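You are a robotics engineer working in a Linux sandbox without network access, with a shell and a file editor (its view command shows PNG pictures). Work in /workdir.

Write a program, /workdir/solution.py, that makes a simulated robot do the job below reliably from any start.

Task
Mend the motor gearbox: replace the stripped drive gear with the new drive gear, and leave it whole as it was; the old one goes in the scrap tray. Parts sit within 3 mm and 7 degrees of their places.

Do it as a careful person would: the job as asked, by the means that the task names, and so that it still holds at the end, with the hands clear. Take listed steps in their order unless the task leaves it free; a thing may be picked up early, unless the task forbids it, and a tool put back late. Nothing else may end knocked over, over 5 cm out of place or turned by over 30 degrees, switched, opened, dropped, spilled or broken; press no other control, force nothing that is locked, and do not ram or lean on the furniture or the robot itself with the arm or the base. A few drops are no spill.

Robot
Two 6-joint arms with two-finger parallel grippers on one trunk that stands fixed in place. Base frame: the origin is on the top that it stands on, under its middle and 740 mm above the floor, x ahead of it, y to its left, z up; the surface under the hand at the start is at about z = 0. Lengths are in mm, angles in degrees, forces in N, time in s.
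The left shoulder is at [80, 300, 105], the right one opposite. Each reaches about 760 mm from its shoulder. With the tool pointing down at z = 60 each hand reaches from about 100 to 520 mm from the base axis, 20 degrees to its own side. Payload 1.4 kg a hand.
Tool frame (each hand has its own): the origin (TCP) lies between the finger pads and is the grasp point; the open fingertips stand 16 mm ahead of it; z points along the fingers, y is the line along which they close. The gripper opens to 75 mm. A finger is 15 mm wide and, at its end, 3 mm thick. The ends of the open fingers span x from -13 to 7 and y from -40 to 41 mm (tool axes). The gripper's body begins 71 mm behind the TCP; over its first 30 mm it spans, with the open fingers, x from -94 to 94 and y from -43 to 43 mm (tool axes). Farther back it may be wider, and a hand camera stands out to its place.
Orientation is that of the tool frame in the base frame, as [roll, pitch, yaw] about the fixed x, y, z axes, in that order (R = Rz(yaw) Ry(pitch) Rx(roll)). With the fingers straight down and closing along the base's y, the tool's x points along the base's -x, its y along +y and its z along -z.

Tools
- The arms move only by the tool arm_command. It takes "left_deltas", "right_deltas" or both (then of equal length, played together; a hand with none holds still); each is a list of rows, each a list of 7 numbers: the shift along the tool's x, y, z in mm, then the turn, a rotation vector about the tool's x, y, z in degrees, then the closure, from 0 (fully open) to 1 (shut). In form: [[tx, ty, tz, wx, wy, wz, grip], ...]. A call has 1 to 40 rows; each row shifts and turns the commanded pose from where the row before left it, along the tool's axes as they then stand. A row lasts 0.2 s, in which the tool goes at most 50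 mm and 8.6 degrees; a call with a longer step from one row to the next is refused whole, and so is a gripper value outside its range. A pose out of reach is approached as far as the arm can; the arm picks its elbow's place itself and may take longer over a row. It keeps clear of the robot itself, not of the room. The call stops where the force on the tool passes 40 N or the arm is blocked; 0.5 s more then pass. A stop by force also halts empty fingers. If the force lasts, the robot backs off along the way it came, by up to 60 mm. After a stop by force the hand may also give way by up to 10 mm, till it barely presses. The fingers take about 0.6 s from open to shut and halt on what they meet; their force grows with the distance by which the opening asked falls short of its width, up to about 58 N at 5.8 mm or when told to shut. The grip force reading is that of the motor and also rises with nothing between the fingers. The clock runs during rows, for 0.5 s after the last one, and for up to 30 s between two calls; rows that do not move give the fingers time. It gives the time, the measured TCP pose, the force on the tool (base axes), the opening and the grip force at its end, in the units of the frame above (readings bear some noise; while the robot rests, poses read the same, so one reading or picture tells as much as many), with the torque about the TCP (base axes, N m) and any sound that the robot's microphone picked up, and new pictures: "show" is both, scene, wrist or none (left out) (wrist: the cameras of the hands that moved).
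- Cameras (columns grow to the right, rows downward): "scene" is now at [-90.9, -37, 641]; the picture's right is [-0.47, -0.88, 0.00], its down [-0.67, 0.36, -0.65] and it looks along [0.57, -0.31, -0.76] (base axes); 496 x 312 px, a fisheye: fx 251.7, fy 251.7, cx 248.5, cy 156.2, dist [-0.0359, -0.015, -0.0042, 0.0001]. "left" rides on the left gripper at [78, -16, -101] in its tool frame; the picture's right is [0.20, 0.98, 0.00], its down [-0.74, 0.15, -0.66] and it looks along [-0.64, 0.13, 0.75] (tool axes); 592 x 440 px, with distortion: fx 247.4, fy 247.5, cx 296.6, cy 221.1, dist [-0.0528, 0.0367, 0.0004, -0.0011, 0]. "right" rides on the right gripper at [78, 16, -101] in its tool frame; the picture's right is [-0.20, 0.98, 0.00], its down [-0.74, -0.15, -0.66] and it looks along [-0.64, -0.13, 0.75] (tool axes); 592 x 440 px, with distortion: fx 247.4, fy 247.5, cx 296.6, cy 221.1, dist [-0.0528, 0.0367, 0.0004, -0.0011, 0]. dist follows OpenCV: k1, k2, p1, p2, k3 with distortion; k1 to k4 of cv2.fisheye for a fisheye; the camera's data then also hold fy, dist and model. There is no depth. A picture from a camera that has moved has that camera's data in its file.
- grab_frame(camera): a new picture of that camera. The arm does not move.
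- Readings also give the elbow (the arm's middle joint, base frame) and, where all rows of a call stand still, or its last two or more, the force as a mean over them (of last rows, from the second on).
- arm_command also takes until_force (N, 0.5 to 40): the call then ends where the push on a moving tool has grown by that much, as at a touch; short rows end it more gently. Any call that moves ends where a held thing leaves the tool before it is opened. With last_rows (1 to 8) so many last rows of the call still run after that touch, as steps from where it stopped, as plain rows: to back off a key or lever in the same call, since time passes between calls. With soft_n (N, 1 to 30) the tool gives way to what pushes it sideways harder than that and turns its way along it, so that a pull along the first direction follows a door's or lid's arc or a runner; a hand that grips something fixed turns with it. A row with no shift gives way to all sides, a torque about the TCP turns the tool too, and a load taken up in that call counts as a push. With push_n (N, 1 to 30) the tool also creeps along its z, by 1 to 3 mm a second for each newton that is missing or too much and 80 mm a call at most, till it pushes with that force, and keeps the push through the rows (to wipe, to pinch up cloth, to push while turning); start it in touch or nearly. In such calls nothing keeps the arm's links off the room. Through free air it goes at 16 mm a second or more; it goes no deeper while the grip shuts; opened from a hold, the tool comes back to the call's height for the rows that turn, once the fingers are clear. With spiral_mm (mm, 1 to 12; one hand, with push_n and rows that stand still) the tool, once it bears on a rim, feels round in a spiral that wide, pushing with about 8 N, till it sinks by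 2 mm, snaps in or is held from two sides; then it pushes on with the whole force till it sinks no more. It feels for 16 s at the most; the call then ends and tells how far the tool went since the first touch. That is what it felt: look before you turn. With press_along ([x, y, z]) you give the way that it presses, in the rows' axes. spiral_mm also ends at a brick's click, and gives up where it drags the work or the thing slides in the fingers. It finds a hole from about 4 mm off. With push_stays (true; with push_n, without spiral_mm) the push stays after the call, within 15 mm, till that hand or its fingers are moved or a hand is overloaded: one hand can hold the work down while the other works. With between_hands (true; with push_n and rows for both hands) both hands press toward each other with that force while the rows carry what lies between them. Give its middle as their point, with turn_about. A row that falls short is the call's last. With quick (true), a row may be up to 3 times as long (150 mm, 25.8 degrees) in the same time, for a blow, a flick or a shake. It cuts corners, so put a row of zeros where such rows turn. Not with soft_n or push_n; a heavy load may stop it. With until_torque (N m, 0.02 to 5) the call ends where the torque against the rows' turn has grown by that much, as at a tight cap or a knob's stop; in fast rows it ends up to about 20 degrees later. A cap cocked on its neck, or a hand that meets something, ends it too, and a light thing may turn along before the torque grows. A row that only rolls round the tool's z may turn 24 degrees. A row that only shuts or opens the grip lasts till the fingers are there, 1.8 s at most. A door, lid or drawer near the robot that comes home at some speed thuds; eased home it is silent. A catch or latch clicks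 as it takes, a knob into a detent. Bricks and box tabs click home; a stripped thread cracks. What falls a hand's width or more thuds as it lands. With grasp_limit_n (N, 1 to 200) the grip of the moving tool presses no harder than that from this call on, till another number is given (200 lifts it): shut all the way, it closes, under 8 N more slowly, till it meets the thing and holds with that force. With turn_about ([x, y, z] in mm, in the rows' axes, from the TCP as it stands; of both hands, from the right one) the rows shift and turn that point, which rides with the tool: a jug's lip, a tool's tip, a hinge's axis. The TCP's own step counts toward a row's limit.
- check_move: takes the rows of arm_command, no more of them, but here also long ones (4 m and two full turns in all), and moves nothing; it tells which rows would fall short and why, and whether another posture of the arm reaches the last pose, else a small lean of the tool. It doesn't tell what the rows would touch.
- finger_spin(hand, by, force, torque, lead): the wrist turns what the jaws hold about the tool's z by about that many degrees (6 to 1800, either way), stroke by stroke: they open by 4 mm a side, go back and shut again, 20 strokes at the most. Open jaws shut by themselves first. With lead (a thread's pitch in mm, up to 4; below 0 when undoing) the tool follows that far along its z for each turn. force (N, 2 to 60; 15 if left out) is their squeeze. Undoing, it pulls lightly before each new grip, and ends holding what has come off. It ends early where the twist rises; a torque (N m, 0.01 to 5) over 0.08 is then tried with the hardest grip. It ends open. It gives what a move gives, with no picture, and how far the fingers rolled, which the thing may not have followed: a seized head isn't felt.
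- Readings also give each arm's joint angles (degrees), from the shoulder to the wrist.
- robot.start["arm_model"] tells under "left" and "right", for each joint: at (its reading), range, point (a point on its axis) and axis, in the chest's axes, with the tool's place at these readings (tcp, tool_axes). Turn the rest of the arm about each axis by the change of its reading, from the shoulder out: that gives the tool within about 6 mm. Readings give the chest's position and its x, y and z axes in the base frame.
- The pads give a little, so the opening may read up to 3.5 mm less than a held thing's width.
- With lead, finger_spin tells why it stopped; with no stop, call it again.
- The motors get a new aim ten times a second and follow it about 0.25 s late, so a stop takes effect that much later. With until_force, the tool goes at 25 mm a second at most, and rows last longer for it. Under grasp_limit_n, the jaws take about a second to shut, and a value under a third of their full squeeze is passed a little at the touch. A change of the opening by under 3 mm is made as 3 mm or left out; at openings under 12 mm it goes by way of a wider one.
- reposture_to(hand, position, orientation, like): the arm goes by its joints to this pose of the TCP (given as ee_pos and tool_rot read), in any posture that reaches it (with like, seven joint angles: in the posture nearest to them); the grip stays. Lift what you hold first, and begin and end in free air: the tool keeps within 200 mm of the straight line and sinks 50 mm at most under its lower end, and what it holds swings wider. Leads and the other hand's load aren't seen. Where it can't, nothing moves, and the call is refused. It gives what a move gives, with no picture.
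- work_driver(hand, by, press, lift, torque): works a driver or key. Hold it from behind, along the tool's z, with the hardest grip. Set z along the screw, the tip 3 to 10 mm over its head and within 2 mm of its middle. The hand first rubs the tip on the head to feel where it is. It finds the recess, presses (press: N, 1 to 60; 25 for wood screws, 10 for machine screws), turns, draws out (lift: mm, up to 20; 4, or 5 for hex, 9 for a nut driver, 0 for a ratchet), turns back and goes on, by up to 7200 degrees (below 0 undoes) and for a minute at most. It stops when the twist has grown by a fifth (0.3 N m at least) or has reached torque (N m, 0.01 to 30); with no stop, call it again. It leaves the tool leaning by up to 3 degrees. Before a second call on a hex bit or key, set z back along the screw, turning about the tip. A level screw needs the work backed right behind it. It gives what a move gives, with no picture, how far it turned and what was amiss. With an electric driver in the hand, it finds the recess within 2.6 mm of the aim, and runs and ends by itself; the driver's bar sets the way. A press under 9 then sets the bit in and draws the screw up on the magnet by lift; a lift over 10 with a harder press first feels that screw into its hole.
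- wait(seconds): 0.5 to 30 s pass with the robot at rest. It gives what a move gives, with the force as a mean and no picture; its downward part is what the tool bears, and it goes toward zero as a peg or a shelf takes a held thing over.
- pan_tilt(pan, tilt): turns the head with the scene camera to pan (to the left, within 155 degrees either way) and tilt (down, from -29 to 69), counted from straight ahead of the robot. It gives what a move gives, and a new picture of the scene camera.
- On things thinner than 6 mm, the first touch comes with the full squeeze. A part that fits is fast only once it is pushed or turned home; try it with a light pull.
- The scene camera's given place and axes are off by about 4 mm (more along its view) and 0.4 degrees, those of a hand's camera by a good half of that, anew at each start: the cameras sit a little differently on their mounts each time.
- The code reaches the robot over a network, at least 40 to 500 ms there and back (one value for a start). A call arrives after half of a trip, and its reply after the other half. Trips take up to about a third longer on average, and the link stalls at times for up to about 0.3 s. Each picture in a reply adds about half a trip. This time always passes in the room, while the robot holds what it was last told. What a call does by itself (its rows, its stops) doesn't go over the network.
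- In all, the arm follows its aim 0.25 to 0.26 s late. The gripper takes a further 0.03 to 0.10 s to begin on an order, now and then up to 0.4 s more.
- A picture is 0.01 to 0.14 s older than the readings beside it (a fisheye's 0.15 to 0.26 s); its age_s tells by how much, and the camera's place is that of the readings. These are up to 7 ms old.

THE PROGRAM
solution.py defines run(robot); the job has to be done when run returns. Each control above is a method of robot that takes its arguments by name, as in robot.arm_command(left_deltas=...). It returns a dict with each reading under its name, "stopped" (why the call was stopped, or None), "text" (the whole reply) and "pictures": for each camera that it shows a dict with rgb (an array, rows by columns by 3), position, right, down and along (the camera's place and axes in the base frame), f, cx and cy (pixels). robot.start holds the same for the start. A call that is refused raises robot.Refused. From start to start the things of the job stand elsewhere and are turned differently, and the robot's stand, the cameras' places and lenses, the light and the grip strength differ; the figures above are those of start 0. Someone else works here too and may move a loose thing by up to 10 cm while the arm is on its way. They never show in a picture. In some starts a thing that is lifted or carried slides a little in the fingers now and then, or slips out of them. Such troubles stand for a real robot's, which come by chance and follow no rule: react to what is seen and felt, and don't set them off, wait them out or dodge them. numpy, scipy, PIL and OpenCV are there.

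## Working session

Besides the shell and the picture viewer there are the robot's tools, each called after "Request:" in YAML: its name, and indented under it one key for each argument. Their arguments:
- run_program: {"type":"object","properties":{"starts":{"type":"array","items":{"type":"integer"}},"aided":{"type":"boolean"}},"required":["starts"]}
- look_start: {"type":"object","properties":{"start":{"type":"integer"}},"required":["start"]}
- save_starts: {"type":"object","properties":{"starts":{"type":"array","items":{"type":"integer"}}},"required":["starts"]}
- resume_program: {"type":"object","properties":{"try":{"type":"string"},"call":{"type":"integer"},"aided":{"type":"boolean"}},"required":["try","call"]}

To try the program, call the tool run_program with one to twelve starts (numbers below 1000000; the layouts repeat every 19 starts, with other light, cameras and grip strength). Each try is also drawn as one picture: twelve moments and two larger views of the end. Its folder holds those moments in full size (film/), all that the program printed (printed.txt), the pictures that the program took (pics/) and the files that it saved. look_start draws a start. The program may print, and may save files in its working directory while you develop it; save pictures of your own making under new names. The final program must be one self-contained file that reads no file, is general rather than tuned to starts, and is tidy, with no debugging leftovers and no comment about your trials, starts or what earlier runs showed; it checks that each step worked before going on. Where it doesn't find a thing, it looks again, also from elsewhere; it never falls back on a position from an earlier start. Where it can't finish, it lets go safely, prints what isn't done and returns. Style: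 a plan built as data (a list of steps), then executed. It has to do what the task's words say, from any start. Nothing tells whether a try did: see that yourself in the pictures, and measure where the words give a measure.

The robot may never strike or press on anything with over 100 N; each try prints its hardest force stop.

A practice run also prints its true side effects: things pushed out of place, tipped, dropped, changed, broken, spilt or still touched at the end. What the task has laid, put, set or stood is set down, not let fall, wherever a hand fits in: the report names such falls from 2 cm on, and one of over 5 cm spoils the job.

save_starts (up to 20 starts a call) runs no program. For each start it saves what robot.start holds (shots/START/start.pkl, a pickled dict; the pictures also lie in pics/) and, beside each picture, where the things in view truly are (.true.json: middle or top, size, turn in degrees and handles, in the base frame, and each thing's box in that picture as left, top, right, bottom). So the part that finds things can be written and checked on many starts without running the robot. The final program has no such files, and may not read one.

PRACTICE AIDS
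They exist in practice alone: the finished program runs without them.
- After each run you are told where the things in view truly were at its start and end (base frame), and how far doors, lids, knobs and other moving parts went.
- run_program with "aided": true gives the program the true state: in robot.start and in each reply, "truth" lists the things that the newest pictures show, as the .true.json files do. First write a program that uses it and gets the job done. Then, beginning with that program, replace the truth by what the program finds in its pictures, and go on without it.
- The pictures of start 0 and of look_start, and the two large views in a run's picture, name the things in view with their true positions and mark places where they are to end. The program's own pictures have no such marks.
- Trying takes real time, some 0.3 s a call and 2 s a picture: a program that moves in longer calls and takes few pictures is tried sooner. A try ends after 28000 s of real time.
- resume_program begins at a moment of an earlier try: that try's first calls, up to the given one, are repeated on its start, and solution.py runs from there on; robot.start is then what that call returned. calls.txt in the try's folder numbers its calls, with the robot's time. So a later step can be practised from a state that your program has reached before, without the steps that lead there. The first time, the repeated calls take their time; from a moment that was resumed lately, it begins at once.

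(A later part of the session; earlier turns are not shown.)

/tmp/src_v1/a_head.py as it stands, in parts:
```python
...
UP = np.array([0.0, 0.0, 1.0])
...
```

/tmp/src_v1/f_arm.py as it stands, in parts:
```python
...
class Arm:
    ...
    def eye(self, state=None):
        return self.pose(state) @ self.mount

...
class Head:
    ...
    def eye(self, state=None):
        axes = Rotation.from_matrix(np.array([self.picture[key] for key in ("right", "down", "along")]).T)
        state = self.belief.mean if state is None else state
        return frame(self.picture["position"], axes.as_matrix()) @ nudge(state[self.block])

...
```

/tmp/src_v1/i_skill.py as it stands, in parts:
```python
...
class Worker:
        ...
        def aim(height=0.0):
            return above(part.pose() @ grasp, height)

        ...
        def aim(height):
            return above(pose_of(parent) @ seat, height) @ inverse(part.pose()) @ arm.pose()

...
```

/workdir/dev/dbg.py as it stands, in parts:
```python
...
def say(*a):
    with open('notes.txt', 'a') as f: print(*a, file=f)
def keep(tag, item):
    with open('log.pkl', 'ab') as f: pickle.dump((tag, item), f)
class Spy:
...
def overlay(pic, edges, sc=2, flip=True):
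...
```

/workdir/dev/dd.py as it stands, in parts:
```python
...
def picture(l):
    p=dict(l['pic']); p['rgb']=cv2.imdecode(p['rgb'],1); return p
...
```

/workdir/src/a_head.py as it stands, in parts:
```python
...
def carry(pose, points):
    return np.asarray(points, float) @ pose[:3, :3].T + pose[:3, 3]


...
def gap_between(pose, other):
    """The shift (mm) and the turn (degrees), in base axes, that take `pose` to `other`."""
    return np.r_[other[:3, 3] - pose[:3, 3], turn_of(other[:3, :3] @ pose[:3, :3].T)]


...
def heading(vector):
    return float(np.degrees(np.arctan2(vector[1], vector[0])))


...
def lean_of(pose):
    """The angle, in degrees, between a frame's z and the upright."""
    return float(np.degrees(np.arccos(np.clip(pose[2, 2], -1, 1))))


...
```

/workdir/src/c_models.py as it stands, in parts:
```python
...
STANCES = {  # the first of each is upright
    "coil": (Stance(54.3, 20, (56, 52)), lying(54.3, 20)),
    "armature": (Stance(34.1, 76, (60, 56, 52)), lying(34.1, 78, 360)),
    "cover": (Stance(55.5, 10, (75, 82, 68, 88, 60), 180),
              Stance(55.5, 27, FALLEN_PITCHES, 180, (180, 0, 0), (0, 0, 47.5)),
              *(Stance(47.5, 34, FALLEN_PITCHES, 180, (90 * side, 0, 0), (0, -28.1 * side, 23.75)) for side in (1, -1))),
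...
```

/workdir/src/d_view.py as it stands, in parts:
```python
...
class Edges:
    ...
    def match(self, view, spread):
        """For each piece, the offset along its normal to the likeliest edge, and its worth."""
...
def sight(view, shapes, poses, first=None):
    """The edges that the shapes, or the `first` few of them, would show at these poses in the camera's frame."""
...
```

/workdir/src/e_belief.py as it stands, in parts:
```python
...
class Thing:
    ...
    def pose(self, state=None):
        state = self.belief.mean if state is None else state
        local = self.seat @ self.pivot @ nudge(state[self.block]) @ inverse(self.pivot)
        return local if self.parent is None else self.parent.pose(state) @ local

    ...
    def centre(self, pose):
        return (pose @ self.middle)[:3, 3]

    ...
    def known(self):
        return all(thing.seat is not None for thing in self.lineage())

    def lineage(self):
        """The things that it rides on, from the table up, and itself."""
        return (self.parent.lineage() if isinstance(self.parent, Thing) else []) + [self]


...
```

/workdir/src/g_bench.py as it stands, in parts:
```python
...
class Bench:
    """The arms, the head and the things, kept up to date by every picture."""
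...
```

```bash
cd /workdir/dev && for f in mk.sh main.py dbg.py vz.py ed.py pl.py pr.py d1.py; do echo "=== $f"; cat $f; done
```

```text
=== mk.sh
#!/bin/bash
cd /workdir; cat src/[a-z]_*.py dev/dbg.py dev/${1:-main}.py > solution.py; python -m py_compile solution.py
=== main.py
TN = {'case': 'drill gear case', 'board': 'strip-down board', 'spares': 'spares board', 'tray': 'scrap tray', 'coil': 'field coil', 'armature': 'armature', 'cover': 'gear cover',
      'bearing': 'ball bearing', 'ratchet': 'hammer ratchet', 'spacer': 'spindle spacer', 'old gear': 'stripped drive gear', 'new gear': 'drive gear'}
SPY = None
def pname(p): return getattr(p, 'name', getattr(p, 'side', None))
_look = Bench.look
def look(s, camera):
    t0 = time.process_time(); arm = isinstance(camera, Arm); before = camera.eye(); bp = camera.pose() if arm else before
    fit = _look(s, camera)
    err = ''
    for t in SPY.last.get('truth', []):
        for k, v in TN.items():
            th = s.things[k]
            if v == t['name'] and th.known() and (th is camera.held or th is FOCUS[0] or th is FOCUS[1]):
                p = th.pose(); c = carry(p, UP * (th.height / 2 if k in PARTS else t['centre'][2]))
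                err += ' %s%s t%s/%.1f' % (k, (c - t['centre']).round(1), t['tilt'], lean_of(p))
    say('LOOK', SPY.n, pname(camera) or 'head', '%.1fs' % (time.process_time() - t0), ' '.join('%s %.2f' % (t.name, f) for t, f in s.seen.items()), 'moved', gap_between(bp, camera.pose() if arm else camera.eye()).round(1),
        'held %s' % s.belief.mean[camera.held.block].round(1) if camera.held else '', 'ERR' + err if err else '')
    if fit is not None: cv2.imwrite('v%03d%s.jpg' % (SPY.n, '' if arm else 'h'), overlay(camera.picture, fit.edges, 2), [cv2.IMWRITE_JPEG_QUALITY, 70])
    keep('look', dict(n=SPY.n, side=pname(camera) or 'scene', pic={k: (cv2.imencode('.jpg', v, [cv2.IMWRITE_JPEG_QUALITY, 95])[1] if k == 'rgb' else v) for k, v in camera.picture.items()}, eye=camera.eye(), truth=dict(SPY.truth),
                      **(dict(mount=camera.mount, width=camera.width, joints=camera.joints) if arm else {}),
                      things={t.name: (t.pose(), pname(t.parent)) for t in s.known()}))
    return fit
Bench.look = look
FOCUS = [None, None]
def traced(cls, name, after=None):
    f = getattr(cls, name)
    def g(s, *a, **k):
        label = [pname(x) if isinstance(x, (Thing, Arm)) else x for x in a if isinstance(x, (Thing, Arm, int, float, bool, str))]
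        if name == 'take': FOCUS[:] = a[1], a[1].lineage()[0]
        if name == 'put': FOCUS[:] = a[0].held, a[1].lineage()[0] if a[1] else None
        say('>>', name, *label, '#%d' % SPY.n); t0 = time.process_time()
        try: r = f(s, *a, **k)
        except Mishap as m:
            say('!!', name, *label, m)
            if not getattr(m, 'told', 0): m.told = 1; print('#%d' % SPY.n, name, *label, '-', m)
            raise
        if after: say('<<', name, after(s, r, *a), '%.0fs' % (time.process_time() - t0))
        return r
    setattr(cls, name, g)
for n_ in ('move', 'take', 'put', 'find', 'survey', 'feel', 'park'): traced(Worker, n_)
traced(Worker, 'settle', lambda s, r, arm, aim, *a: gap_between(aim(), arm.pose()).round(1))
traced(Worker, 'lower', lambda s, r, arm, aim, *a: gap_between(aim(), arm.pose()).round(1))
traced(Bench, 'locate', lambda s, r, cam, th, *a: (r, th.pose()[:3, 3].round(), round(heading(th.pose()[:3, 0]))) if r else r)
traced(Arm, 'find_mount', lambda s, r, *a: r)
_run = run
def run(robot):
    global SPY
    SPY = Spy(robot)
    _run(SPY)
    print('calls', SPY.n, 'time', SPY.last.get('time_s'), 'cpu %.0f' % time.process_time())
=== dbg.py
# ---- development only
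import pickle, time, re
np.set_printoptions(suppress=True, linewidth=200, precision=2)
LOGF = None
def say(*a):
    with open('notes.txt', 'a') as f: print(*a, file=f)
def keep(tag, item):
    with open('log.pkl', 'ab') as f: pickle.dump((tag, item), f)
class Spy:
    def __init__(s, robot): s._r = robot; s.start = robot.start; s.Refused = robot.Refused; s.n = 0; s.last = robot.start; s.truth = {}; s._t(robot.start)
    def _t(s, r):
        for t in r.get('truth', []): s.truth[t['name']] = t
    def __getattr__(s, k):
        f = getattr(s._r, k)
        def call(**kw):
            r = f(**kw); s.n += 1; s.last = r; s._t(r)
            rows = kw.get('left_deltas') or kw.get('right_deltas') or []
            side = 'right' if 'right_deltas' in kw else 'left'
            say(f'  #{s.n} {k} {len(rows)}', {a: b for a, b in kw.items() if 'deltas' not in a and b != 'none'}, 't', r.get('time_s'), side, r.get(side + '_ee_pos'), 'F', r.get(side + '_contact_force'), 'w', r.get(side + '_grip_width'), r.get(side + '_grasp_force'), r.get('stopped') or '',
                [l for l in r['text'].split('\n') if not re.match(r'(left|right)_|time_s|chest|head pan', l)][:6] if r.get('stopped') or 'reach' in r['text'] or 'sound' in r['text'] or 'spiral_mm' in kw else '')
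            return r
        return call
def overlay(pic, edges, sc=2, flip=True):
    im = cv2.resize(np.ascontiguousarray(pic['rgb'][:, :, ::-1]), None, fx=sc, fy=sc, interpolation=cv2.INTER_CUBIC)
    miss = getattr(edges, 'miss', np.zeros(len(edges.pixels))); worth = getattr(edges, 'worth', np.ones(len(edges.pixels)))
    for p, m, w in zip(edges.pixels, miss, worth):
        c = (0, 255, 0) if abs(m) < 1 and w > 0.25 else (255, 0, 255)
        q = np.round((p + 0.5) * sc - 0.5).astype(int); k = 2 if sc >= 2 else 1
        if 0 <= q[0] < im.shape[1] and 0 <= q[1] < im.shape[0]: im[q[1]:q[1] + k, q[0]:q[0] + k] = c
    return np.ascontiguousarray(im[::-1, ::-1]) if flip and pic['model'] != 'fisheye' else im
=== vz.py
import sys,os,glob
src=''.join(open(f).read() for f in sorted(glob.glob('/workdir/src/[a-z]_*.py')))+open('/workdir/dev/dbg.py').read()
exec(compile(src,'src','exec'))
from ld import load
def campose(p):
    return frame(p['position'],Rotation.from_matrix(np.array([p['right'],p['down'],p['along']]).T).as_matrix())
def toolpose(r,side): return frame(r[side+'_ee_pos'],Rotation.from_euler('xyz',r[side+'_tool_rot'],degrees=True).as_matrix())
def tile(ims,cols,out):
    h=max(i.shape[0] for i in ims); w=max(i.shape[1] for i in ims)
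    ims=[np.pad(i,((0,h-i.shape[0]),(0,w-i.shape[1]),(0,0))) for i in ims]
    while len(ims)%cols: ims.append(np.zeros_like(ims[0]))
    cv2.imwrite(out,np.vstack([np.hstack(ims[i:i+cols]) for i in range(0,len(ims),cols)]))
class Fake:
    def __init__(s,n): s.start=pickle.load(open(f'/workdir/shots/{n}/start.pkl','rb'))
=== ed.py
def sub(f,a,b):
    f='/workdir/src/'+f; s=open(f).read(); assert s.count(a)==1,(f,a,s.count(a)); open(f,'w').write(s.replace(a,b))
def between(f,a,b,new):
    f='/workdir/src/'+f; s=open(f).read(); assert s.count(a)==1,(f,a,s.count(a)); i=s.index(a); j=s.index(b,i+1) if b else len(s); open(f,'w').write(s[:i]+new+s[j:])
=== pl.py
# offline: plan the whole job on the true layouts
from vz import *
import json
N={'case':'drill gear case','board':'strip-down board','spares':'spares board','tray':'scrap tray'}
def truth(n): return {t['name']:t for f in glob.glob(f'/workdir/shots/{n}/pics/*.true.json') for t in json.load(open(f))['things']}
class Sim:
    def __init__(s,n):
        s.W=Worker(Fake(n)); s.B=s.W.bench; s.P=s.W.planner; s.T=s.B.things; tr=truth(n); s.out=[]; s.worst=999
        for a in s.B.arms: s.goto(a,parking(a),False); s.W.parked.add(a)
        s.worst=999; s.out=[]
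        s.ok=all(v in tr for v in N.values())
        if not s.ok: return
        for k,v in N.items(): s.T[k].put(None,upright(*tr[v]['centre'][:2],tr[v]['yaw']),flat(1,1))
        e=tr['gearbox leaflet']; s.T['easel'].put(None,upright(*e['centre'][:2],e['yaw'])@frame((0,-96,0)),flat(1,1))
    def goto(s,arm,goal,other=True):
        o=s.B.other(arm); P=s.P
        if other and o not in s.W.parked and not o.offers: s.goto(o,parking(o),False); s.W.parked.add(o)
        s.W.parked.discard(arm)
        path=P.route(arm,goal); poses=[arm.pose(joints=j) for j in path]; r=P.room(arm,placed(P.load(arm),poses)); s.worst=min(s.worst,r)
        if r<3: s.out.append('<room %.0f ends %.0f %.0f>'%(r,P.room(arm,placed(P.load(arm),[arm.pose()])),P.room(arm,placed(P.load(arm),[goal]))))
        arm.joints=path[-1]; return max(p[2,3] for p in poses)
    def hold(s,arm,part,g): part.put(arm,inverse(g.tool),HELD_DOUBT,g.pivot); arm.held=part; arm.width=arm.held_width=g.width; arm.opening=0
    def move(s,part,target):
        P=s.P
        for _ in range(10):
            if part.parent is target and not part.strayed: return True
            t0=time.time(); step=next(Errand(P,part,target).steps(),None); dt=time.time()-t0
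            if step is None: raise Mishap('no way '+part.name)
            sk,arm,*a=step; f=lambda t:'%s%d/%d/p%d'%(arm.side[0].upper(),arm.polar(t[:3,3])[1],wrap(course_of(t)-arm.polar(t[:3,3])[0]),round(np.degrees(np.arcsin(-t[2,2]))))
            if sk=='take':
                g=a[1]; arm.opening=arm.width=g.spread(); src=part.pose(); s.goto(arm,above(src@g.tool,P.rise(part,src,g))); s.hold(arm,part,g); s.out.append(part.name[:5]+' '+f(src@g.tool))
            elif sk=='put':
                to,seat=a; g=hold_of(arm); dst=pose_of(to)@seat; z=s.goto(arm,above(dst@g.tool,P.rise(part,dst,g))); s.out[-1]+='>'+f(dst@g.tool)+' z%d'%z+('' if to is target else ' VIA %s'%(to.name if to else 'table'))
                part.put(to,seat,flat(1)); arm.held=None; arm.width=arm.opening=g.spread(); part.strayed=False
                if lean_of(seat)>1:
                    s.out[-1]+=' DUMP%d'%lean_of(seat)
                    if part.height<20 and abs(lean_of(seat)-90)>18: s.B.adopt(part,upright(*seat[:2,3])@STANCES[part.name][0 if lean_of(seat)<90 or part.name!='ratchet' else 2].pose())
                    else:
                        st,foot=footing(part.name,part.turned(seat,UP*heading(-seat[2,:2])) if part.name!='cover' else seat); s.B.adopt(part,upright(*foot[:2,3],heading(foot[:3,0]))@st.pose())
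            else:
                g,pose=a; o=s.B.other(arm); mine=hold_of(arm); s.goto(arm,pose@mine.tool); arm.offers=True; o.opening=o.width=g.spread(); s.goto(o,pose@g.backed(BACK_OFF)); o.joints=o.joints_for(pose@g.tool)
                s.out[-1]+=' HAND %s %s ang%d p%d'%(arm.joints.round(),o.joints.round(),np.degrees(np.arccos(mine.tool[:3,2]@g.tool[:3,2])),np.degrees(np.arcsin(-g.tool[2,2])))
                s.hold(o,part,g); arm.held=None; arm.offers=False; o.offers=True; arm.width=arm.opening=mine.spread(); arm.joints=arm.joints_for(pose@mine.backed(BACK_OFF)); s.goto(arm,parking(arm)); s.W.parked.add(arm); o.offers=False
            if dt>3: s.out[-1]+=' (%.0fs)'%dt
        raise Mishap('loop '+part.name)
if __name__=='__main__':
  for n in map(int,sys.argv[1:]):
    t0=time.time(); S=Sim(n); T=S.T
    if not S.ok: print(n,'missing'); continue
    try:
      for skill,*names in PLAN:
        if skill in('survey','confirm'):
            th=T[names[0]]; point=carry(th.pose(),UP*th.height/2); arm=S.B.nearest(point)[0]
            for aside in (20,-20):
                g=S.P.vantage(arm,point,aside)
                if g is None: S.out.append('NOVANT '+th.name)
                else: S.goto(arm,g)
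        if skill=='move': S.move(T[names[0]],T[names[1]])
    except Mishap as m: S.out.append('FAIL '+str(m))
    print(n,'%.0fs room %.0f'%(time.time()-t0,S.worst),' | '.join(S.out),flush=True)
=== pr.py
# offline: plan the recovery from the recorded drops
from pl import *
D=pickle.load(open('/tmp/drops.pkl','rb')); TP={**pickle.load(open('/tmp/tp0.pkl','rb')),**pickle.load(open('/tmp/tp1.pkl','rb'))}
for n in map(int,sys.argv[1:]):
    S=Sim(n); T=S.T; B=S.B
    for skill,*names in PLAN:
        if skill!='move': continue
        part,target=T[names[0]],T[names[1]]; old=(part.parent,part.seat); js=[a.joints for a in B.arms]; pk=set(S.W.parked)
        for i,d in enumerate(D):
            if d['start']!=n or d['name']!=part.name or i not in TP: continue
            part.lose(); Se=Search(B,part)
            if not Se.plausible(TP[i]): continue
            for a in B.arms: a.joints=a.joints_for(parking(a)); S.W.parked.add(a)
            B.adopt(part,TP[i]); S.out=['']; t0=time.time(); pp=part.pose()
            try: S.move(part,target)
            except Mishap as m: S.out.append('FAIL '+str(m))
            print(n,i,part.name,'->',target.name,part.centre(pp).round(),'%.0f'%lean_of(pp),'%.0fs'%(time.time()-t0),' | '.join(S.out),flush=True)
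        for a,j in zip(B.arms,js): a.held=None; a.offers=False; a.joints=j; a.width=a.opening=40
        S.W.parked=pk; part.put(*old,flat(1)); part.strayed=False
        S.move(part,target)
=== d1.py
TN = {'case': 'drill gear case', 'board': 'strip-down board', 'spares': 'spares board', 'tray': 'scrap tray', 'coil': 'field coil', 'armature': 'armature', 'cover': 'gear cover',
      'bearing': 'ball bearing', 'ratchet': 'hammer ratchet', 'spacer': 'spindle spacer', 'old gear': 'stripped drive gear', 'new gear': 'drive gear'}
SPY = None
def pname(p): return getattr(p, 'name', getattr(p, 'side', None))
_look = Bench.look
def look(s, camera):
    t0 = time.process_time(); arm = isinstance(camera, Arm); before = camera.eye(); bp = camera.pose() if arm else before
    fit = _look(s, camera)
    err = ''
    for t in SPY.last.get('truth', []):
        for k, v in TN.items():
            th = s.things[k]
            if v == t['name'] and th.known() and (th is camera.held or th is FOCUS[0] or th is FOCUS[1]):
                p = th.pose(); c = carry(p, UP * (th.height / 2 if k in PARTS else t['centre'][2]))
                err += ' %s%s t%s/%.1f' % (k, (c - t['centre']).round(1), t['tilt'], lean_of(p))
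    say('LOOK', SPY.n, pname(camera) or 'head', '%.1fs' % (time.process_time() - t0), ' '.join('%s %.2f' % (t.name, f) for t, f in s.seen.items()), 'moved', gap_between(bp, camera.pose() if arm else camera.eye()).round(1),
        'held %s' % s.belief.mean[camera.held.block].round(1) if camera.held else '', 'ERR' + err if err else '')
    if fit is not None: cv2.imwrite('v%03d%s.jpg' % (SPY.n, '' if arm else 'h'), overlay(camera.picture, fit.edges, 2), [cv2.IMWRITE_JPEG_QUALITY, 70])
    keep('look', dict(n=SPY.n, side=pname(camera) or 'scene', pic={k: (cv2.imencode('.jpg', v, [cv2.IMWRITE_JPEG_QUALITY, 95])[1] if k == 'rgb' else v) for k, v in camera.picture.items()}, eye=camera.eye(), truth=dict(SPY.truth),
                      **(dict(mount=camera.mount, width=camera.width, joints=camera.joints) if arm else {}),
                      things={t.name: (t.pose(), pname(t.parent)) for t in s.known()}))
    return fit
Bench.look = look
FOCUS = [None, None]
def traced(cls, name, after=None):
    f = getattr(cls, name)
    def g(s, *a, **k):
        label = [pname(x) if isinstance(x, (Thing, Arm)) else x for x in a if isinstance(x, (Thing, Arm, int, float, bool, str))]
        if name == 'take': FOCUS[:] = a[1], a[1].lineage()[0]
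        if name == 'put': FOCUS[:] = a[0].held, a[1].lineage()[0] if a[1] else None
        say('>>', name, *label, '#%d' % SPY.n); t0 = time.process_time()
        try: r = f(s, *a, **k)
        except Mishap as m:
            say('!!', name, *label, m)
            if not getattr(m, 'told', 0): m.told = 1; print('#%d' % SPY.n, name, *label, '-', m)
            raise
        if after: say('<<', name, after(s, r, *a), '%.0fs' % (time.process_time() - t0))
        return r
    setattr(cls, name, g)
for n_ in ('move', 'take', 'put', 'find', 'survey', 'feel', 'park'): traced(Worker, n_)
traced(Worker, 'settle', lambda s, r, arm, aim, *a: gap_between(aim(), arm.pose()).round(1))
traced(Worker, 'lower', lambda s, r, arm, aim, *a: gap_between(aim(), arm.pose()).round(1))
traced(Bench, 'locate', lambda s, r, cam, th, *a: (r, th.pose()[:3, 3].round(), round(heading(th.pose()[:3, 0]))) if r else r)
traced(Arm, 'find_mount', lambda s, r, *a: r)
_run = run
def run(robot):
    global SPY
    SPY = Spy(robot)
    _run(SPY)
    print('calls', SPY.n, 'time', SPY.last.get('time_s'), 'cpu %.0f' % time.process_time())
THERE = 0.05
def send_open(s, aims, k):
    rows = []
    for i, aim in enumerate(aims):
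        step = inverse(s.aim) @ aim; s.aim = aim
        rows.append([*step[:3, 3].tolist(), *turn_of(step[:3, :3]).tolist(), 1.0 if i < k else 0.0])
    s.note(s.robot.arm_command(**{f"{s.side}_deltas": rows}, show='wrist')); s.opening = 75
def run(robot):
    global SPY
    SPY = Spy(robot); W = Worker(SPY); B, P, T = W.bench, W.planner, W.bench.things
    rng = np.random.default_rng(int(abs(robot.start['left_ee_pos'][0] * 1000 + robot.start['right_ee_pos'][1] * 10)))
    W.begin()
    for k in ('case', 'board', 'spares', 'tray'):
        t = SPY.truth[TN[k]]; T[k].put(None, upright(*t['centre'][:2], t['yaw']), flat(2, 2))
    B.look(B.head)
    for k in ('tray', 'board', 'case'): W.survey(T[k])
    for name, target in [s[1:] for s in PLAN if s[0] == 'move'][:8]:
        part, target = T[name], T[target]
        try:
            arm, grasp, parent, seat = next(P.ways(part, target)); W.take(arm, part, grasp)
            arm, grasp, parent, seat = next(P.ways(part, target))
            path = P.route(arm, above(pose_of(parent) @ seat @ grasp, rise_of(part, parent)))
            poses = [arm.pose(joints=j) for j in path]; ends = np.cumsum([0, *(span(a, b) for a, b in zip(poses, poses[1:]))])
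            k = max(3, int(np.searchsorted(ends, ends[-1] * rng.uniform(0.2, 0.85))))
            arm.follow(path[:k], pace=25, look=False)
            if rng.random() < 0.6:
                for _ in range(40):
                    p = above(arm.pose(), rng.uniform(0, 30)); p = frame(p[:3, 3], turn(bearing(rng.uniform(0, 360)) * rng.uniform(40, 100)) @ p[:3, :3])
                    j = arm.joints_for(p, margin=4)
                    if j is None: continue
                    way = np.linspace(arm.joints, j, 40)
                    if P.room(arm, placed(P.load(arm), [arm.pose(joints=q) for q in way])) > 10 and max(abs(arm.pose(joints=q)[1, 3]) for q in way) < 420 and p[0, 3] < 420 and p[2, 2] < -0.1 and abs(j[0]) < 70:
                        arm.follow(way, look=False); break
            last = part.pose(); d = unit(poses[-1][:3, 3] - arm.pose()[:3, 3]) * (1, 1, 0)
            send_open(arm, [shifted(arm.aim, d * 12 * i + UP * 2 * i) for i in range(1, 4)], 0)
            arm.held = None; arm.bear(0); part.put(None, None, flat(1)); W.ceilings.clear()
            keep('drop', dict(name=name, last=last)); say('DROP', name, last[:3, 3].round())
            B.look(arm)
            point = last[:3, 3] * (1, 1, 0); n = 0
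            for a in sorted(B.arms, key=lambda a: a.polar(point)[1]):
                for aside in (0, 40, -40):
                    g = P.vantage(a, point, aside)
                    if g is not None and n < 4:
                        W.travel(a, above(g, 30) if a.joints_for(above(g, 30), margin=3) is not None else g); B.look(a); n += 1
            W.end(); B.head.picture = SPY.grab_frame(camera='scene')['pictures']['scene']; B.look(B.head)
            t = SPY.truth[TN[name]]; print(name, last[:3, 3].round(), '->', t['centre'], t['tilt'], t['yaw']); keep('end', dict(name=name, truth=t))
        except (Mishap, StopIteration) as m:
            print('FAIL', name, m)
            for a in B.arms:
                if a.held: a.held.put(None, None, flat(1)); a.held = None; a.bear(0); a.grip(75)
            if part.known() and name != 'new gear': break
```

```bash
cd /workdir/dev && cat > main.py <<'EOF'
TN = {'case': 'drill gear case', 'board': 'strip-down board', 'spares': 'spares board', 'tray': 'scrap tray', 'coil': 'field coil', 'armature': 'armature', 'cover': 'gear cover',
      'bearing': 'ball bearing', 'ratchet': 'hammer ratchet', 'spacer': 'spindle spacer', 'old gear': 'stripped drive gear', 'new gear': 'drive gear'}
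SPY = None
def pname(p): return getattr(p, 'name', getattr(p, 'side', None))
_look = Bench.look
def look(s, camera):
    t0 = time.process_time(); arm = isinstance(camera, Arm); before = camera.eye(); bp = camera.pose() if arm else before
    view = _look(s, camera)
    err = ''
    for t in SPY.last.get('truth', []):
        for k, v in TN.items():
            th = s.things[k]
            if v == t['name'] and th.known() and (th is camera.held or th is FOCUS[0] or th is FOCUS[1]):
                p = th.pose(); c = carry(p, UP * (th.height / 2 if k in STANCES else t['centre'][2]))
                err += ' %s%s t%s/%.1f' % (k, (c - t['centre']).round(1), t['tilt'], lean_of(p))
    say('LOOK', SPY.n, pname(camera) or 'head', '%.1fs' % (time.process_time() - t0), ' '.join('%s %.2f' % (t.name, f) for t, f in s.seen.items()), 'moved', gap_between(bp, camera.pose() if arm else camera.eye()).round(1),
        'held %s' % s.belief.mean[camera.held.block].round(1) if camera.held else '', 'ERR' + err if err else '')
    im = camera.picture['rgb'][:, :, ::-1]
    if view.scene:
        e = sight(view, *zip(*view.scene))
        if len(e.body): e.miss, e.worth = e.match(view, 0.8)
        im = overlay(camera.picture, e, 2)
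    cv2.imwrite('v%03d%s.jpg' % (SPY.n, '' if arm else 'h'), im, [cv2.IMWRITE_JPEG_QUALITY, 70])
    keep('look', dict(n=SPY.n, side=pname(camera) or 'scene', pic={k: (cv2.imencode('.jpg', v, [cv2.IMWRITE_JPEG_QUALITY, 95])[1] if k == 'rgb' else v) for k, v in camera.picture.items()}, eye=camera.eye(), truth=dict(SPY.truth),
                      **(dict(mount=camera.mount, width=camera.width, joints=camera.joints) if arm else {}),
                      things={t.name: (t.pose(), pname(t.parent)) for t in s.known()}))
    return view
Bench.look = look
FOCUS = [None, None]
def traced(cls, name, after=None, loud=False):
    f = getattr(cls, name)
    def g(s, *a, **k):
        label = [pname(x) if isinstance(x, (Thing, Arm)) else x for x in a if isinstance(x, (Thing, Arm, int, float, bool, str))]
        if name == 'take': FOCUS[:] = a[1], a[1].lineage()[0]
        if name == 'put': FOCUS[:] = a[0].held, a[1].lineage()[0] if a[1] else None
        if name == 'find': FOCUS[:] = a[0], None
        say('>>', name, *label, '#%d' % SPY.n); t0 = time.process_time()
        try: r = f(s, *a, **k)
        except (Mishap, Stuck) as m:
            say('!!', name, *label, m)
            if not getattr(m, 'told', 0): m.told = 1; print('#%d' % SPY.n, name, *label, '-', m)
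            raise
        if after: say('<<', name, after(s, r, *a), '%.0fs' % (time.process_time() - t0))
        if loud and loud(s, r, *a): print('#%d' % SPY.n, name, *label, after(s, r, *a) if after else '')
        return r
    setattr(cls, name, g)
def where(th): return (th.centre(th.pose()).round(), 'lean %.0f' % lean_of(th.pose()), 'yaw %.0f' % heading(th.pose()[:3, 0]), pname(th.parent)) if th.known() else None
for n_ in ('move', 'take', 'seize', 'survey', 'park', 'regain', 'give_up'): traced(Worker, n_)
traced(Worker, 'feel', loud=lambda *a: True)
traced(Worker, 'hand_over', loud=lambda *a: True)
traced(Worker, 'put', lambda s, r, arm, parent, seat: (pname(parent), seat[:3, 3].round(), round(lean_of(seat))), loud=lambda s, r, arm, parent, seat: parent is None)
traced(Worker, 'find', lambda s, r, th: where(th), loud=lambda s, r, th: th.last_seen is not None)
traced(Worker, 'notice', lambda s, r, th: where(th), loud=lambda s, r, th: not th.known())
traced(Worker, 'settle', lambda s, r, arm, aim, *a: gap_between(aim(), arm.pose()).round(1))
traced(Worker, 'lower', lambda s, r, arm, aim, *a: gap_between(aim(), arm.pose()).round(1))
traced(Search, 'add', lambda s, r, *a: [(l.centre.round().tolist(), round(lean_of(l.pose)), round(l.score, 1), l.witnesses) for l in s.leads])
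traced(Arm, 'find_mount', lambda s, r, *a: r, loud=lambda s, r, *a: not r)
_run = run
def run(robot):
    global SPY
    SPY = Spy(robot)
    _run(SPY)
    print('calls', SPY.n, 'time', SPY.last.get('time_s'), 'cpu %.0f' % time.process_time())
EOF
./mk.sh && echo ok
```

```text
ok
```

Request:
run_program:
  starts: [0,1,3,4,5,6,7,8]
  aided: true

```text
start 0: the program ran to its end; ended at 1039 s after 191 calls; force stops 0; side effects: none; picture: runs/012_start0/film.png
truly, at the start (base frame, mm): drill gear case middle [366.0, 107.0, 51.0], turned -71.0 degrees; drive gear middle [340.0, -53.0, 22.0], turned -100.0 degrees; armature middle [370.0, 95.0, 125.0], turned -71.0 degrees; field coil middle [370.0, 95.0, 136.0], turned -71.0 degrees; gear cover middle [366.0, 107.0, 86.0], turned -71.0 degrees; scrap top [268.0, -213.0, 4.0], turned -56.0 degrees; scrap tray middle [268.0, -213.0, 14.0], turned -56.0 degrees; strip-down board middle [238.0, 415.0, 33.0], turned -88.0 degrees; gearbox leaflet middle [565.0, 123.0, 133.0], turned -90.0 degrees; spares board middle [345.0, -54.0, 13.0], turned -100.0 degrees
truly, at the end (base frame, mm): drill gear case middle [366.0, 107.0, 51.0], turned -71.0 degrees; drive gear middle [201.0, -1.0, 5.0], turned -115.0 degrees; spindle spacer middle [206.0, 470.0, 13.0], turned 7.0 degrees; hammer ratchet middle [223.0, 428.0, 14.0], turned 27.0 degrees; ball bearing middle [304.0, 515.0, 13.0], turned -29.0 degrees; armature middle [300.0, 409.0, 80.0], turned -14.0 degrees; field coil middle [248.0, 513.0, 35.0], turned 11.0 degrees; gear cover middle [281.0, 332.0, 33.0], turned 39.0 degrees; stripped drive gear middle [268.0, -209.0, 9.0], turned -133.0 degrees; scrap top [269.0, -208.0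, 4.0], turned -56.0 degrees; strip-down board middle [238.0, 415.0, 33.0], turned -88.0 degrees; scrap tray middle [269.0, -208.0, 14.0], turned -56.0 degrees; spares board middle [345.0, -54.0, 13.0], turned -100.0 degrees
#117 feel left 2 
#118 feel left 3 
#119 feel left 4.5 
#120 feel left 6 
#120 lower left 1.8 True - the new gear stays 8 mm high
move new gear to case: the new gear stays 8 mm high
#128 find new gear (array([206.,  -5.,   5.]), 'lean 0', 'yaw -6', None)
#128 put left (None, array([203.,  -2.,   7.]), 20)
#138 find new gear (array([203.,  -1.,   5.]), 'lean 0', 'yaw 12', None)
#138 put right (None, array([203.,   2.,   7.]), 20)
#148 find new gear (array([199.,  -1.,   5.]), 'lean 0', 'yaw -29', None)
#148 put right (None, array([203.,   2.,   7.]), 20)
#158 find new gear (array([200.,  -2.,   5.]), 'lean 0', 'yaw -42', None)
#158 put right (None, array([203.,   1.,   7.]), 20)
#168 find new gear (array([201.,  -1.,   5.]), 'lean 0', 'yaw -63', None)
#168 put right (None, array([203.,   2.,   7.]), 20)
#179 find new gear (array([200.,  -0.,   5.]), 'lean 0', 'yaw -38', None)
#179 put right (None, array([203.,   2.,   7.]), 20)
#183 move new gear board - the new gear cannot be brought to the board
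#190 find new gear (array([200.,  -0.,   5.]), 'lean 0', 'yaw -43', None)
#190 put right (None, array([203.,   2.,   7.]), 20)
Stopped, as the new gear cannot be brought to the board. Not done: move new gear case; move spacer case; move ratchet case; move bearing case; move cover case; move armature case; move coil case; confirm old gear tray; clear
calls 191 time 1038.7 cpu 690

start 1: the program ran to its end; ended at 1326 s after 272 calls; force stops 0; side effects: none; picture: runs/012_start1/film.png
truly, at the start (base frame, mm): drill gear case middle [379.0, 113.0, 51.0], turned -67.0 degrees; drive gear middle [327.0, -53.0, 22.0], turned -81.0 degrees; armature middle [384.0, 101.0, 125.0], turned -67.0 degrees; field coil middle [384.0, 101.0, 136.0], turned -67.0 degrees; gear cover middle [379.0, 113.0, 86.0], turned -67.0 degrees; scrap top [344.0, -209.0, 4.0], turned -79.0 degrees; scrap tray middle [344.0, -209.0, 14.0], turned -79.0 degrees; strip-down board middle [300.0, 397.0, 33.0], turned -74.0 degrees; gearbox leaflet middle [594.0, 190.0, 133.0], turned -93.0 degrees; spares board middle [332.0, -53.0, 13.0], turned -81.0 degrees
truly, at the end (base frame, mm): drill gear case middle [379.0, 113.0, 51.0], turned -67.0 degrees; armature middle [384.0, 100.0, 126.0], turned -67.0 degrees; field coil middle [384.0, 99.0, 137.0], turned -62.0 degrees; gear cover middle [379.0, 112.0, 87.0], turned -67.0 degrees; stripped drive gear middle [345.0, -210.0, 9.0], turned -103.0 degrees; scrap top [344.0, -209.0, 4.0], turned -79.0 degrees; scrap tray middle [344.0, -209.0, 14.0], turned -79.0 degrees; strip-down board middle [305.0, 397.0, 33.0], turned -74.0 degrees; spares board middle [332.0, -53.0, 13.0], turned -81.0 degrees
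#121 feel left 2 
#122 feel left 3 
#123 feel left 4.5 
#124 feel left 6 
#124 lower left 1.8 True - the new gear stays 3 mm high
move new gear to case: the new gear stays 3 mm high
#131 find new gear (array([207.,   1.,   5.]), 'lean 0', 'yaw -49', None)
#131 put left (None, array([203.,  -2.,  10.]), 29)
#144 feel left 2 
#145 feel left 3 
#157 settle left 0.9 case - the case is not where it was
move new gear to case: the case is not where it was
#161 find case (array([383.,  99.,  51.]), 'lean 0', 'yaw -67', None)
#233 settle left 0.9 case - the case is not where it was
move armature to case: the case is not where it was
#237 find case (array([385., 100.,  51.]), 'lean 0', 'yaw -65', None)
#239 settle left 0.9 case - the case is not where it was
move armature to case: the case is not where it was
#243 find case (array([384., 100.,  51.]), 'lean 0', 'yaw -66', None)
Done.
calls 272 time 1326.2 cpu 699

start 3: the program ran to its end; ended at 1270 s after 239 calls; force stops 0; side effects: none; picture: runs/012_start3/film.png
truly, at the start (base frame, mm): drill gear case middle [369.0, 160.0, 51.0], turned -58.0 degrees; drive gear middle [374.0, 6.0, 22.0], turned -89.0 degrees; armature middle [376.0, 149.0, 125.0], turned -58.0 degrees; field coil middle [376.0, 149.0, 136.0], turned -58.0 degrees; gear cover middle [369.0, 160.0, 86.0], turned -58.0 degrees; scrap top [388.0, -164.0, 4.0], turned -91.0 degrees; scrap tray middle [388.0, -164.0, 14.0], turned -91.0 degrees; strip-down board middle [253.0, 426.0, 33.0], turned -86.0 degrees; gearbox leaflet middle [571.0, 126.0, 133.0], turned -91.0 degrees; spares board middle [379.0, 6.0, 13.0], turned -89.0 degrees
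truly, at the end (base frame, mm): drill gear case middle [369.0, 160.0, 51.0], turned -58.0 degrees; armature middle [377.0, 148.0, 126.0], turned -58.0 degrees; field coil middle [376.0, 149.0, 137.0], turned -58.0 degrees; gear cover middle [370.0, 160.0, 87.0], turned -58.0 degrees; stripped drive gear middle [392.0, -171.0, 9.0], turned -90.0 degrees; scrap top [387.0, -166.0, 4.0], turned -91.0 degrees; strip-down board middle [253.0, 426.0, 33.0], turned -86.0 degrees; scrap tray middle [387.0, -166.0, 14.0], turned -91.0 degrees; spares board middle [379.0, 6.0, 13.0], turned -89.0 degrees
#153 feel left 2 
#154 feel left 3 
#155 feel left 4.5 
#156 feel left 6 
#156 lower left 1.8 True - the cover stays 2 mm high
move cover to case: the cover stays 2 mm high
#177 feel left 2 
#178 feel left 3 
#179 feel left 4.5 
#180 feel left 6 
#180 lower left 1.8 True - the cover stays 3 mm high
move cover to case: the cover stays 3 mm high
Done.
calls 239 time 1270.2 cpu 550

start 4: the program ran to its end; ended at 949 s after 210 calls; force stops 0; side effects: none; picture: runs/012_start4/film.png
truly, at the start (base frame, mm): drill gear case middle [260.0, 101.0, 51.0], turned -61.0 degrees; drive gear middle [357.0, -56.0, 22.0], turned -87.0 degrees; armature middle [266.0, 89.0, 125.0], turned -61.0 degrees; field coil middle [266.0, 89.0, 136.0], turned -61.0 degrees; gear cover middle [260.0, 101.0, 86.0], turned -61.0 degrees; scrap top [379.0, -206.0, 4.0], turned -99.0 degrees; scrap tray middle [379.0, -206.0, 14.0], turned -99.0 degrees; strip-down board middle [341.0, 404.0, 33.0], turned -88.0 degrees; gearbox leaflet middle [592.0, 110.0, 133.0], turned -94.0 degrees; spares board middle [362.0, -56.0, 13.0], turned -87.0 degrees
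truly, at the end (base frame, mm): drill gear case middle [260.0, 101.0, 51.0], turned -61.0 degrees; armature middle [267.0, 89.0, 126.0], turned -62.0 degrees; field coil middle [267.0, 89.0, 137.0], turned -62.0 degrees; gear cover middle [260.0, 101.0, 87.0], turned -60.0 degrees; stripped drive gear middle [379.0, -207.0, 9.0], turned -108.0 degrees; scrap top [379.0, -206.0, 4.0], turned -99.0 degrees; scrap tray middle [379.0, -206.0, 14.0], turned -99.0 degrees; strip-down board middle [341.0, 404.0, 33.0], turned -88.0 degrees; spares board middle [361.0, -56.0, 13.0], turned -87.0 degrees
Done.
calls 210 time 949.2 cpu 436

start 5: the program ran to its end; ended at 1298 s after 271 calls; force stops 0; side effects: none; picture: runs/012_start5/film.png
truly, at the start (base frame, mm): drill gear case middle [340.0, 111.0, 51.0], turned -107.0 degrees; drive gear middle [331.0, -65.0, 22.0], turned -93.0 degrees; armature middle [336.0, 99.0, 125.0], turned -107.0 degrees; field coil middle [336.0, 99.0, 136.0], turned -107.0 degrees; gear cover middle [340.0, 111.0, 86.0], turned -107.0 degrees; scrap top [318.0, -229.0, 4.0], turned -80.0 degrees; scrap tray middle [318.0, -229.0, 14.0], turned -80.0 degrees; strip-down board middle [280.0, 402.0, 33.0], turned -105.0 degrees; spares board middle [336.0, -65.0, 13.0], turned -93.0 degrees; gearbox leaflet middle [561.0, 51.0, 133.0], turned -90.0 degrees
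truly, at the end (base frame, mm): drill gear case middle [339.0, 112.0, 51.0], turned -106.0 degrees; armature middle [336.0, 99.0, 126.0], turned -102.0 degrees; field coil middle [336.0, 99.0, 137.0], turned -106.0 degrees; gear cover middle [339.0, 112.0, 87.0], turned -106.0 degrees; stripped drive gear middle [315.0, -230.0, 9.0], turned -148.0 degrees; scrap top [319.0, -229.0, 4.0], turned -80.0 degrees; scrap tray middle [319.0, -229.0, 14.0], turned -80.0 degrees; strip-down board middle [281.0, 402.0, 33.0], turned -105.0 degrees; spares board middle [336.0, -65.0, 13.0], turned -93.0 degrees
#115 feel left 2 
#116 feel left 3 
#117 feel left 4.5 
#118 feel left 6 
#118 lower left 1.8 True - the new gear stays 7 mm high
move new gear to case: the new gear stays 7 mm high
#125 find new gear (array([202.,   3.,   5.]), 'lean 0', 'yaw -26', None)
#125 put left (None, array([202.,  -2.,   8.]), 22)
#212 feel left 2 
#213 feel left 3 
#214 feel left 4.5 
#215 feel left 6 
#215 lower left 1.8 True - the cover stays 2 mm high
move cover to case: the cover stays 2 mm high
Done.
calls 271 time 1298.2 cpu 553

start 6: the program ran to its end; ended at 997 s after 210 calls; force stops 0; side effects: none; picture: runs/012_start6/film.png
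truly, at the start (base frame, mm): drill gear case middle [278.0, 66.0, 51.0], turned -125.0 degrees; drive gear middle [370.0, -102.0, 22.0], turned -69.0 degrees; armature middle [270.0, 55.0, 125.0], turned -125.0 degrees; field coil middle [270.0, 55.0, 136.0], turned -125.0 degrees; gear cover middle [278.0, 66.0, 86.0], turned -125.0 degrees; scrap top [316.0, -258.0, 4.0], turned -97.0 degrees; scrap tray middle [316.0, -258.0, 14.0], turned -97.0 degrees; strip-down board middle [330.0, 383.0, 33.0], turned -106.0 degrees; spares board middle [374.0, -101.0, 13.0], turned -69.0 degrees; gearbox leaflet middle [602.0, 75.0, 133.0], turned -91.0 degrees
truly, at the end (base frame, mm): drill gear case middle [278.0, 66.0, 51.0], turned -125.0 degrees; armature middle [270.0, 56.0, 126.0], turned -125.0 degrees; field coil middle [270.0, 55.0, 137.0], turned -126.0 degrees; gear cover middle [278.0, 66.0, 87.0], turned -126.0 degrees; stripped drive gear middle [314.0, -259.0, 9.0], turned -173.0 degrees; scrap top [316.0, -258.0, 4.0], turned -97.0 degrees; scrap tray middle [316.0, -258.0, 14.0], turned -97.0 degrees; strip-down board middle [330.0, 383.0, 33.0], turned -106.0 degrees; spares board middle [374.0, -101.0, 13.0], turned -69.0 degrees
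Done.
calls 210 time 997.3 cpu 519

start 7: the program ran to its end; ended at 1064 s after 222 calls; force stops 0; side effects: none; picture: runs/012_start7/film.png
truly, at the start (base frame, mm): drill gear case middle [236.0, 152.0, 51.0], turned -105.0 degrees; drive gear middle [388.0, -52.0, 22.0], turned -106.0 degrees; armature middle [233.0, 139.0, 125.0], turned -105.0 degrees; field coil middle [233.0, 139.0, 136.0], turned -105.0 degrees; gear cover middle [236.0, 152.0, 86.0], turned -105.0 degrees; scrap top [335.0, -196.0, 4.0], turned -87.0 degrees; scrap tray middle [335.0, -196.0, 14.0], turned -87.0 degrees; strip-down board middle [302.0, 417.0, 33.0], turned -68.0 degrees; gearbox leaflet middle [596.0, 183.0, 133.0], turned -94.0 degrees; spares board middle [393.0, -53.0, 13.0], turned -106.0 degrees
truly, at the end (base frame, mm): drill gear case middle [236.0, 152.0, 51.0], turned -105.0 degrees; armature middle [232.0, 139.0, 126.0], turned -106.0 degrees; field coil middle [233.0, 139.0, 137.0], turned -103.0 degrees; gear cover middle [236.0, 152.0, 87.0], turned -105.0 degrees; stripped drive gear middle [330.0, -199.0, 9.0], turned -158.0 degrees; scrap top [335.0, -196.0, 4.0], turned -87.0 degrees; strip-down board middle [306.0, 420.0, 33.0], turned -68.0 degrees; scrap tray middle [335.0, -196.0, 14.0], turned -87.0 degrees; spares board middle [393.0, -53.0, 13.0], turned -106.0 degrees
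#55 feel left 2 
#56 feel left 3 
#57 feel left 4.5 
#58 feel left 6 
#158 settle left 1.3 cover - the cover is not where it was
move cover to case: the cover is not where it was
#161 find cover (array([297., 356.,  33.]), 'lean 0', 'yaw 14', None)
Done.
calls 222 time 1064.2 cpu 537

start 8: the program ran to its end; ended at 1001 s after 186 calls; force stops 0; side effects: none; picture: runs/012_start8/film.png
truly, at the start (base frame, mm): drill gear case middle [316.0, 153.0, 51.0], turned -107.0 degrees; drive gear middle [274.0, -7.0, 22.0], turned -87.0 degrees; armature middle [312.0, 140.0, 125.0], turned -107.0 degrees; field coil middle [312.0, 140.0, 136.0], turned -107.0 degrees; gear cover middle [316.0, 153.0, 86.0], turned -107.0 degrees; scrap top [280.0, -172.0, 4.0], turned -89.0 degrees; strip-down board middle [311.0, 412.0, 33.0], turned -91.0 degrees; scrap tray middle [280.0, -172.0, 14.0], turned -89.0 degrees; gearbox leaflet middle [556.0, 96.0, 133.0], turned -93.0 degrees; spares board middle [279.0, -7.0, 13.0], turned -87.0 degrees
truly, at the end (base frame, mm): drill gear case middle [316.0, 153.0, 51.0], turned -107.0 degrees; drive gear middle [189.0, -2.0, 5.0], turned -99.0 degrees; hammer ratchet middle [354.0, 480.0, 14.0], turned -78.0 degrees; armature middle [373.0, 403.0, 80.0], turned -57.0 degrees; field coil middle [285.0, 483.0, 35.0], turned -36.0 degrees; gear cover middle [296.0, 357.0, 33.0], turned 14.0 degrees; stripped drive gear middle [275.0, -173.0, 9.0], turned -144.0 degrees; scrap top [276.0, -175.0, 4.0], turned -89.0 degrees; strip-down board middle [311.0, 412.0, 33.0], turned -91.0 degrees; scrap tray middle [276.0, -175.0, 14.0], turned -89.0 degrees; spares board middle [279.0, -7.0, 13.0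], turned -87.0 degrees
#110 feel left 2 
#111 feel left 3 
#112 feel left 4.5 
#113 feel left 6 
#113 lower left 1.8 True - the new gear stays 8 mm high
move new gear to case: the new gear stays 8 mm high
#120 find new gear (array([190.,  -1.,   5.]), 'lean 0', 'yaw -29', None)
#120 put left (None, array([188.,  -2.,   8.]), 23)
#132 find new gear (array([187.,  -2.,   5.]), 'lean 0', 'yaw -3', None)
#132 put right (None, array([189.,   2.,   7.]), 20)
#145 find new gear (array([187.,  -1.,   5.]), 'lean 0', 'yaw 151', None)
#145 put right (None, array([189.,   2.,   7.]), 20)
#155 find new gear (array([186.,  -2.,   5.]), 'lean 0', 'yaw 77', None)
#155 put right (None, array([189.,   2.,   7.]), 20)
#165 find new gear (array([187.,  -0.,   5.]), 'lean 0', 'yaw 26', None)
#165 put right (None, array([189.,   2.,   7.]), 20)
#175 find new gear (array([186.,  -2.,   5.]), 'lean 0', 'yaw 43', None)
#175 put right (None, array([189.,   2.,   7.]), 20)
#179 move new gear board - the new gear cannot be brought to the board
#185 find new gear (array([188.,  -1.,   5.]), 'lean 0', 'yaw -43', None)
#185 put right (None, array([189.,   2.,   7.]), 20)
Stopped, as the new gear cannot be brought to the board. Not done: move new gear case; move spacer case; move ratchet case; move bearing case; move cover case; move armature case; move coil case; confirm old gear tray; clear
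calls 186 time 1001.2 cpu 681
```

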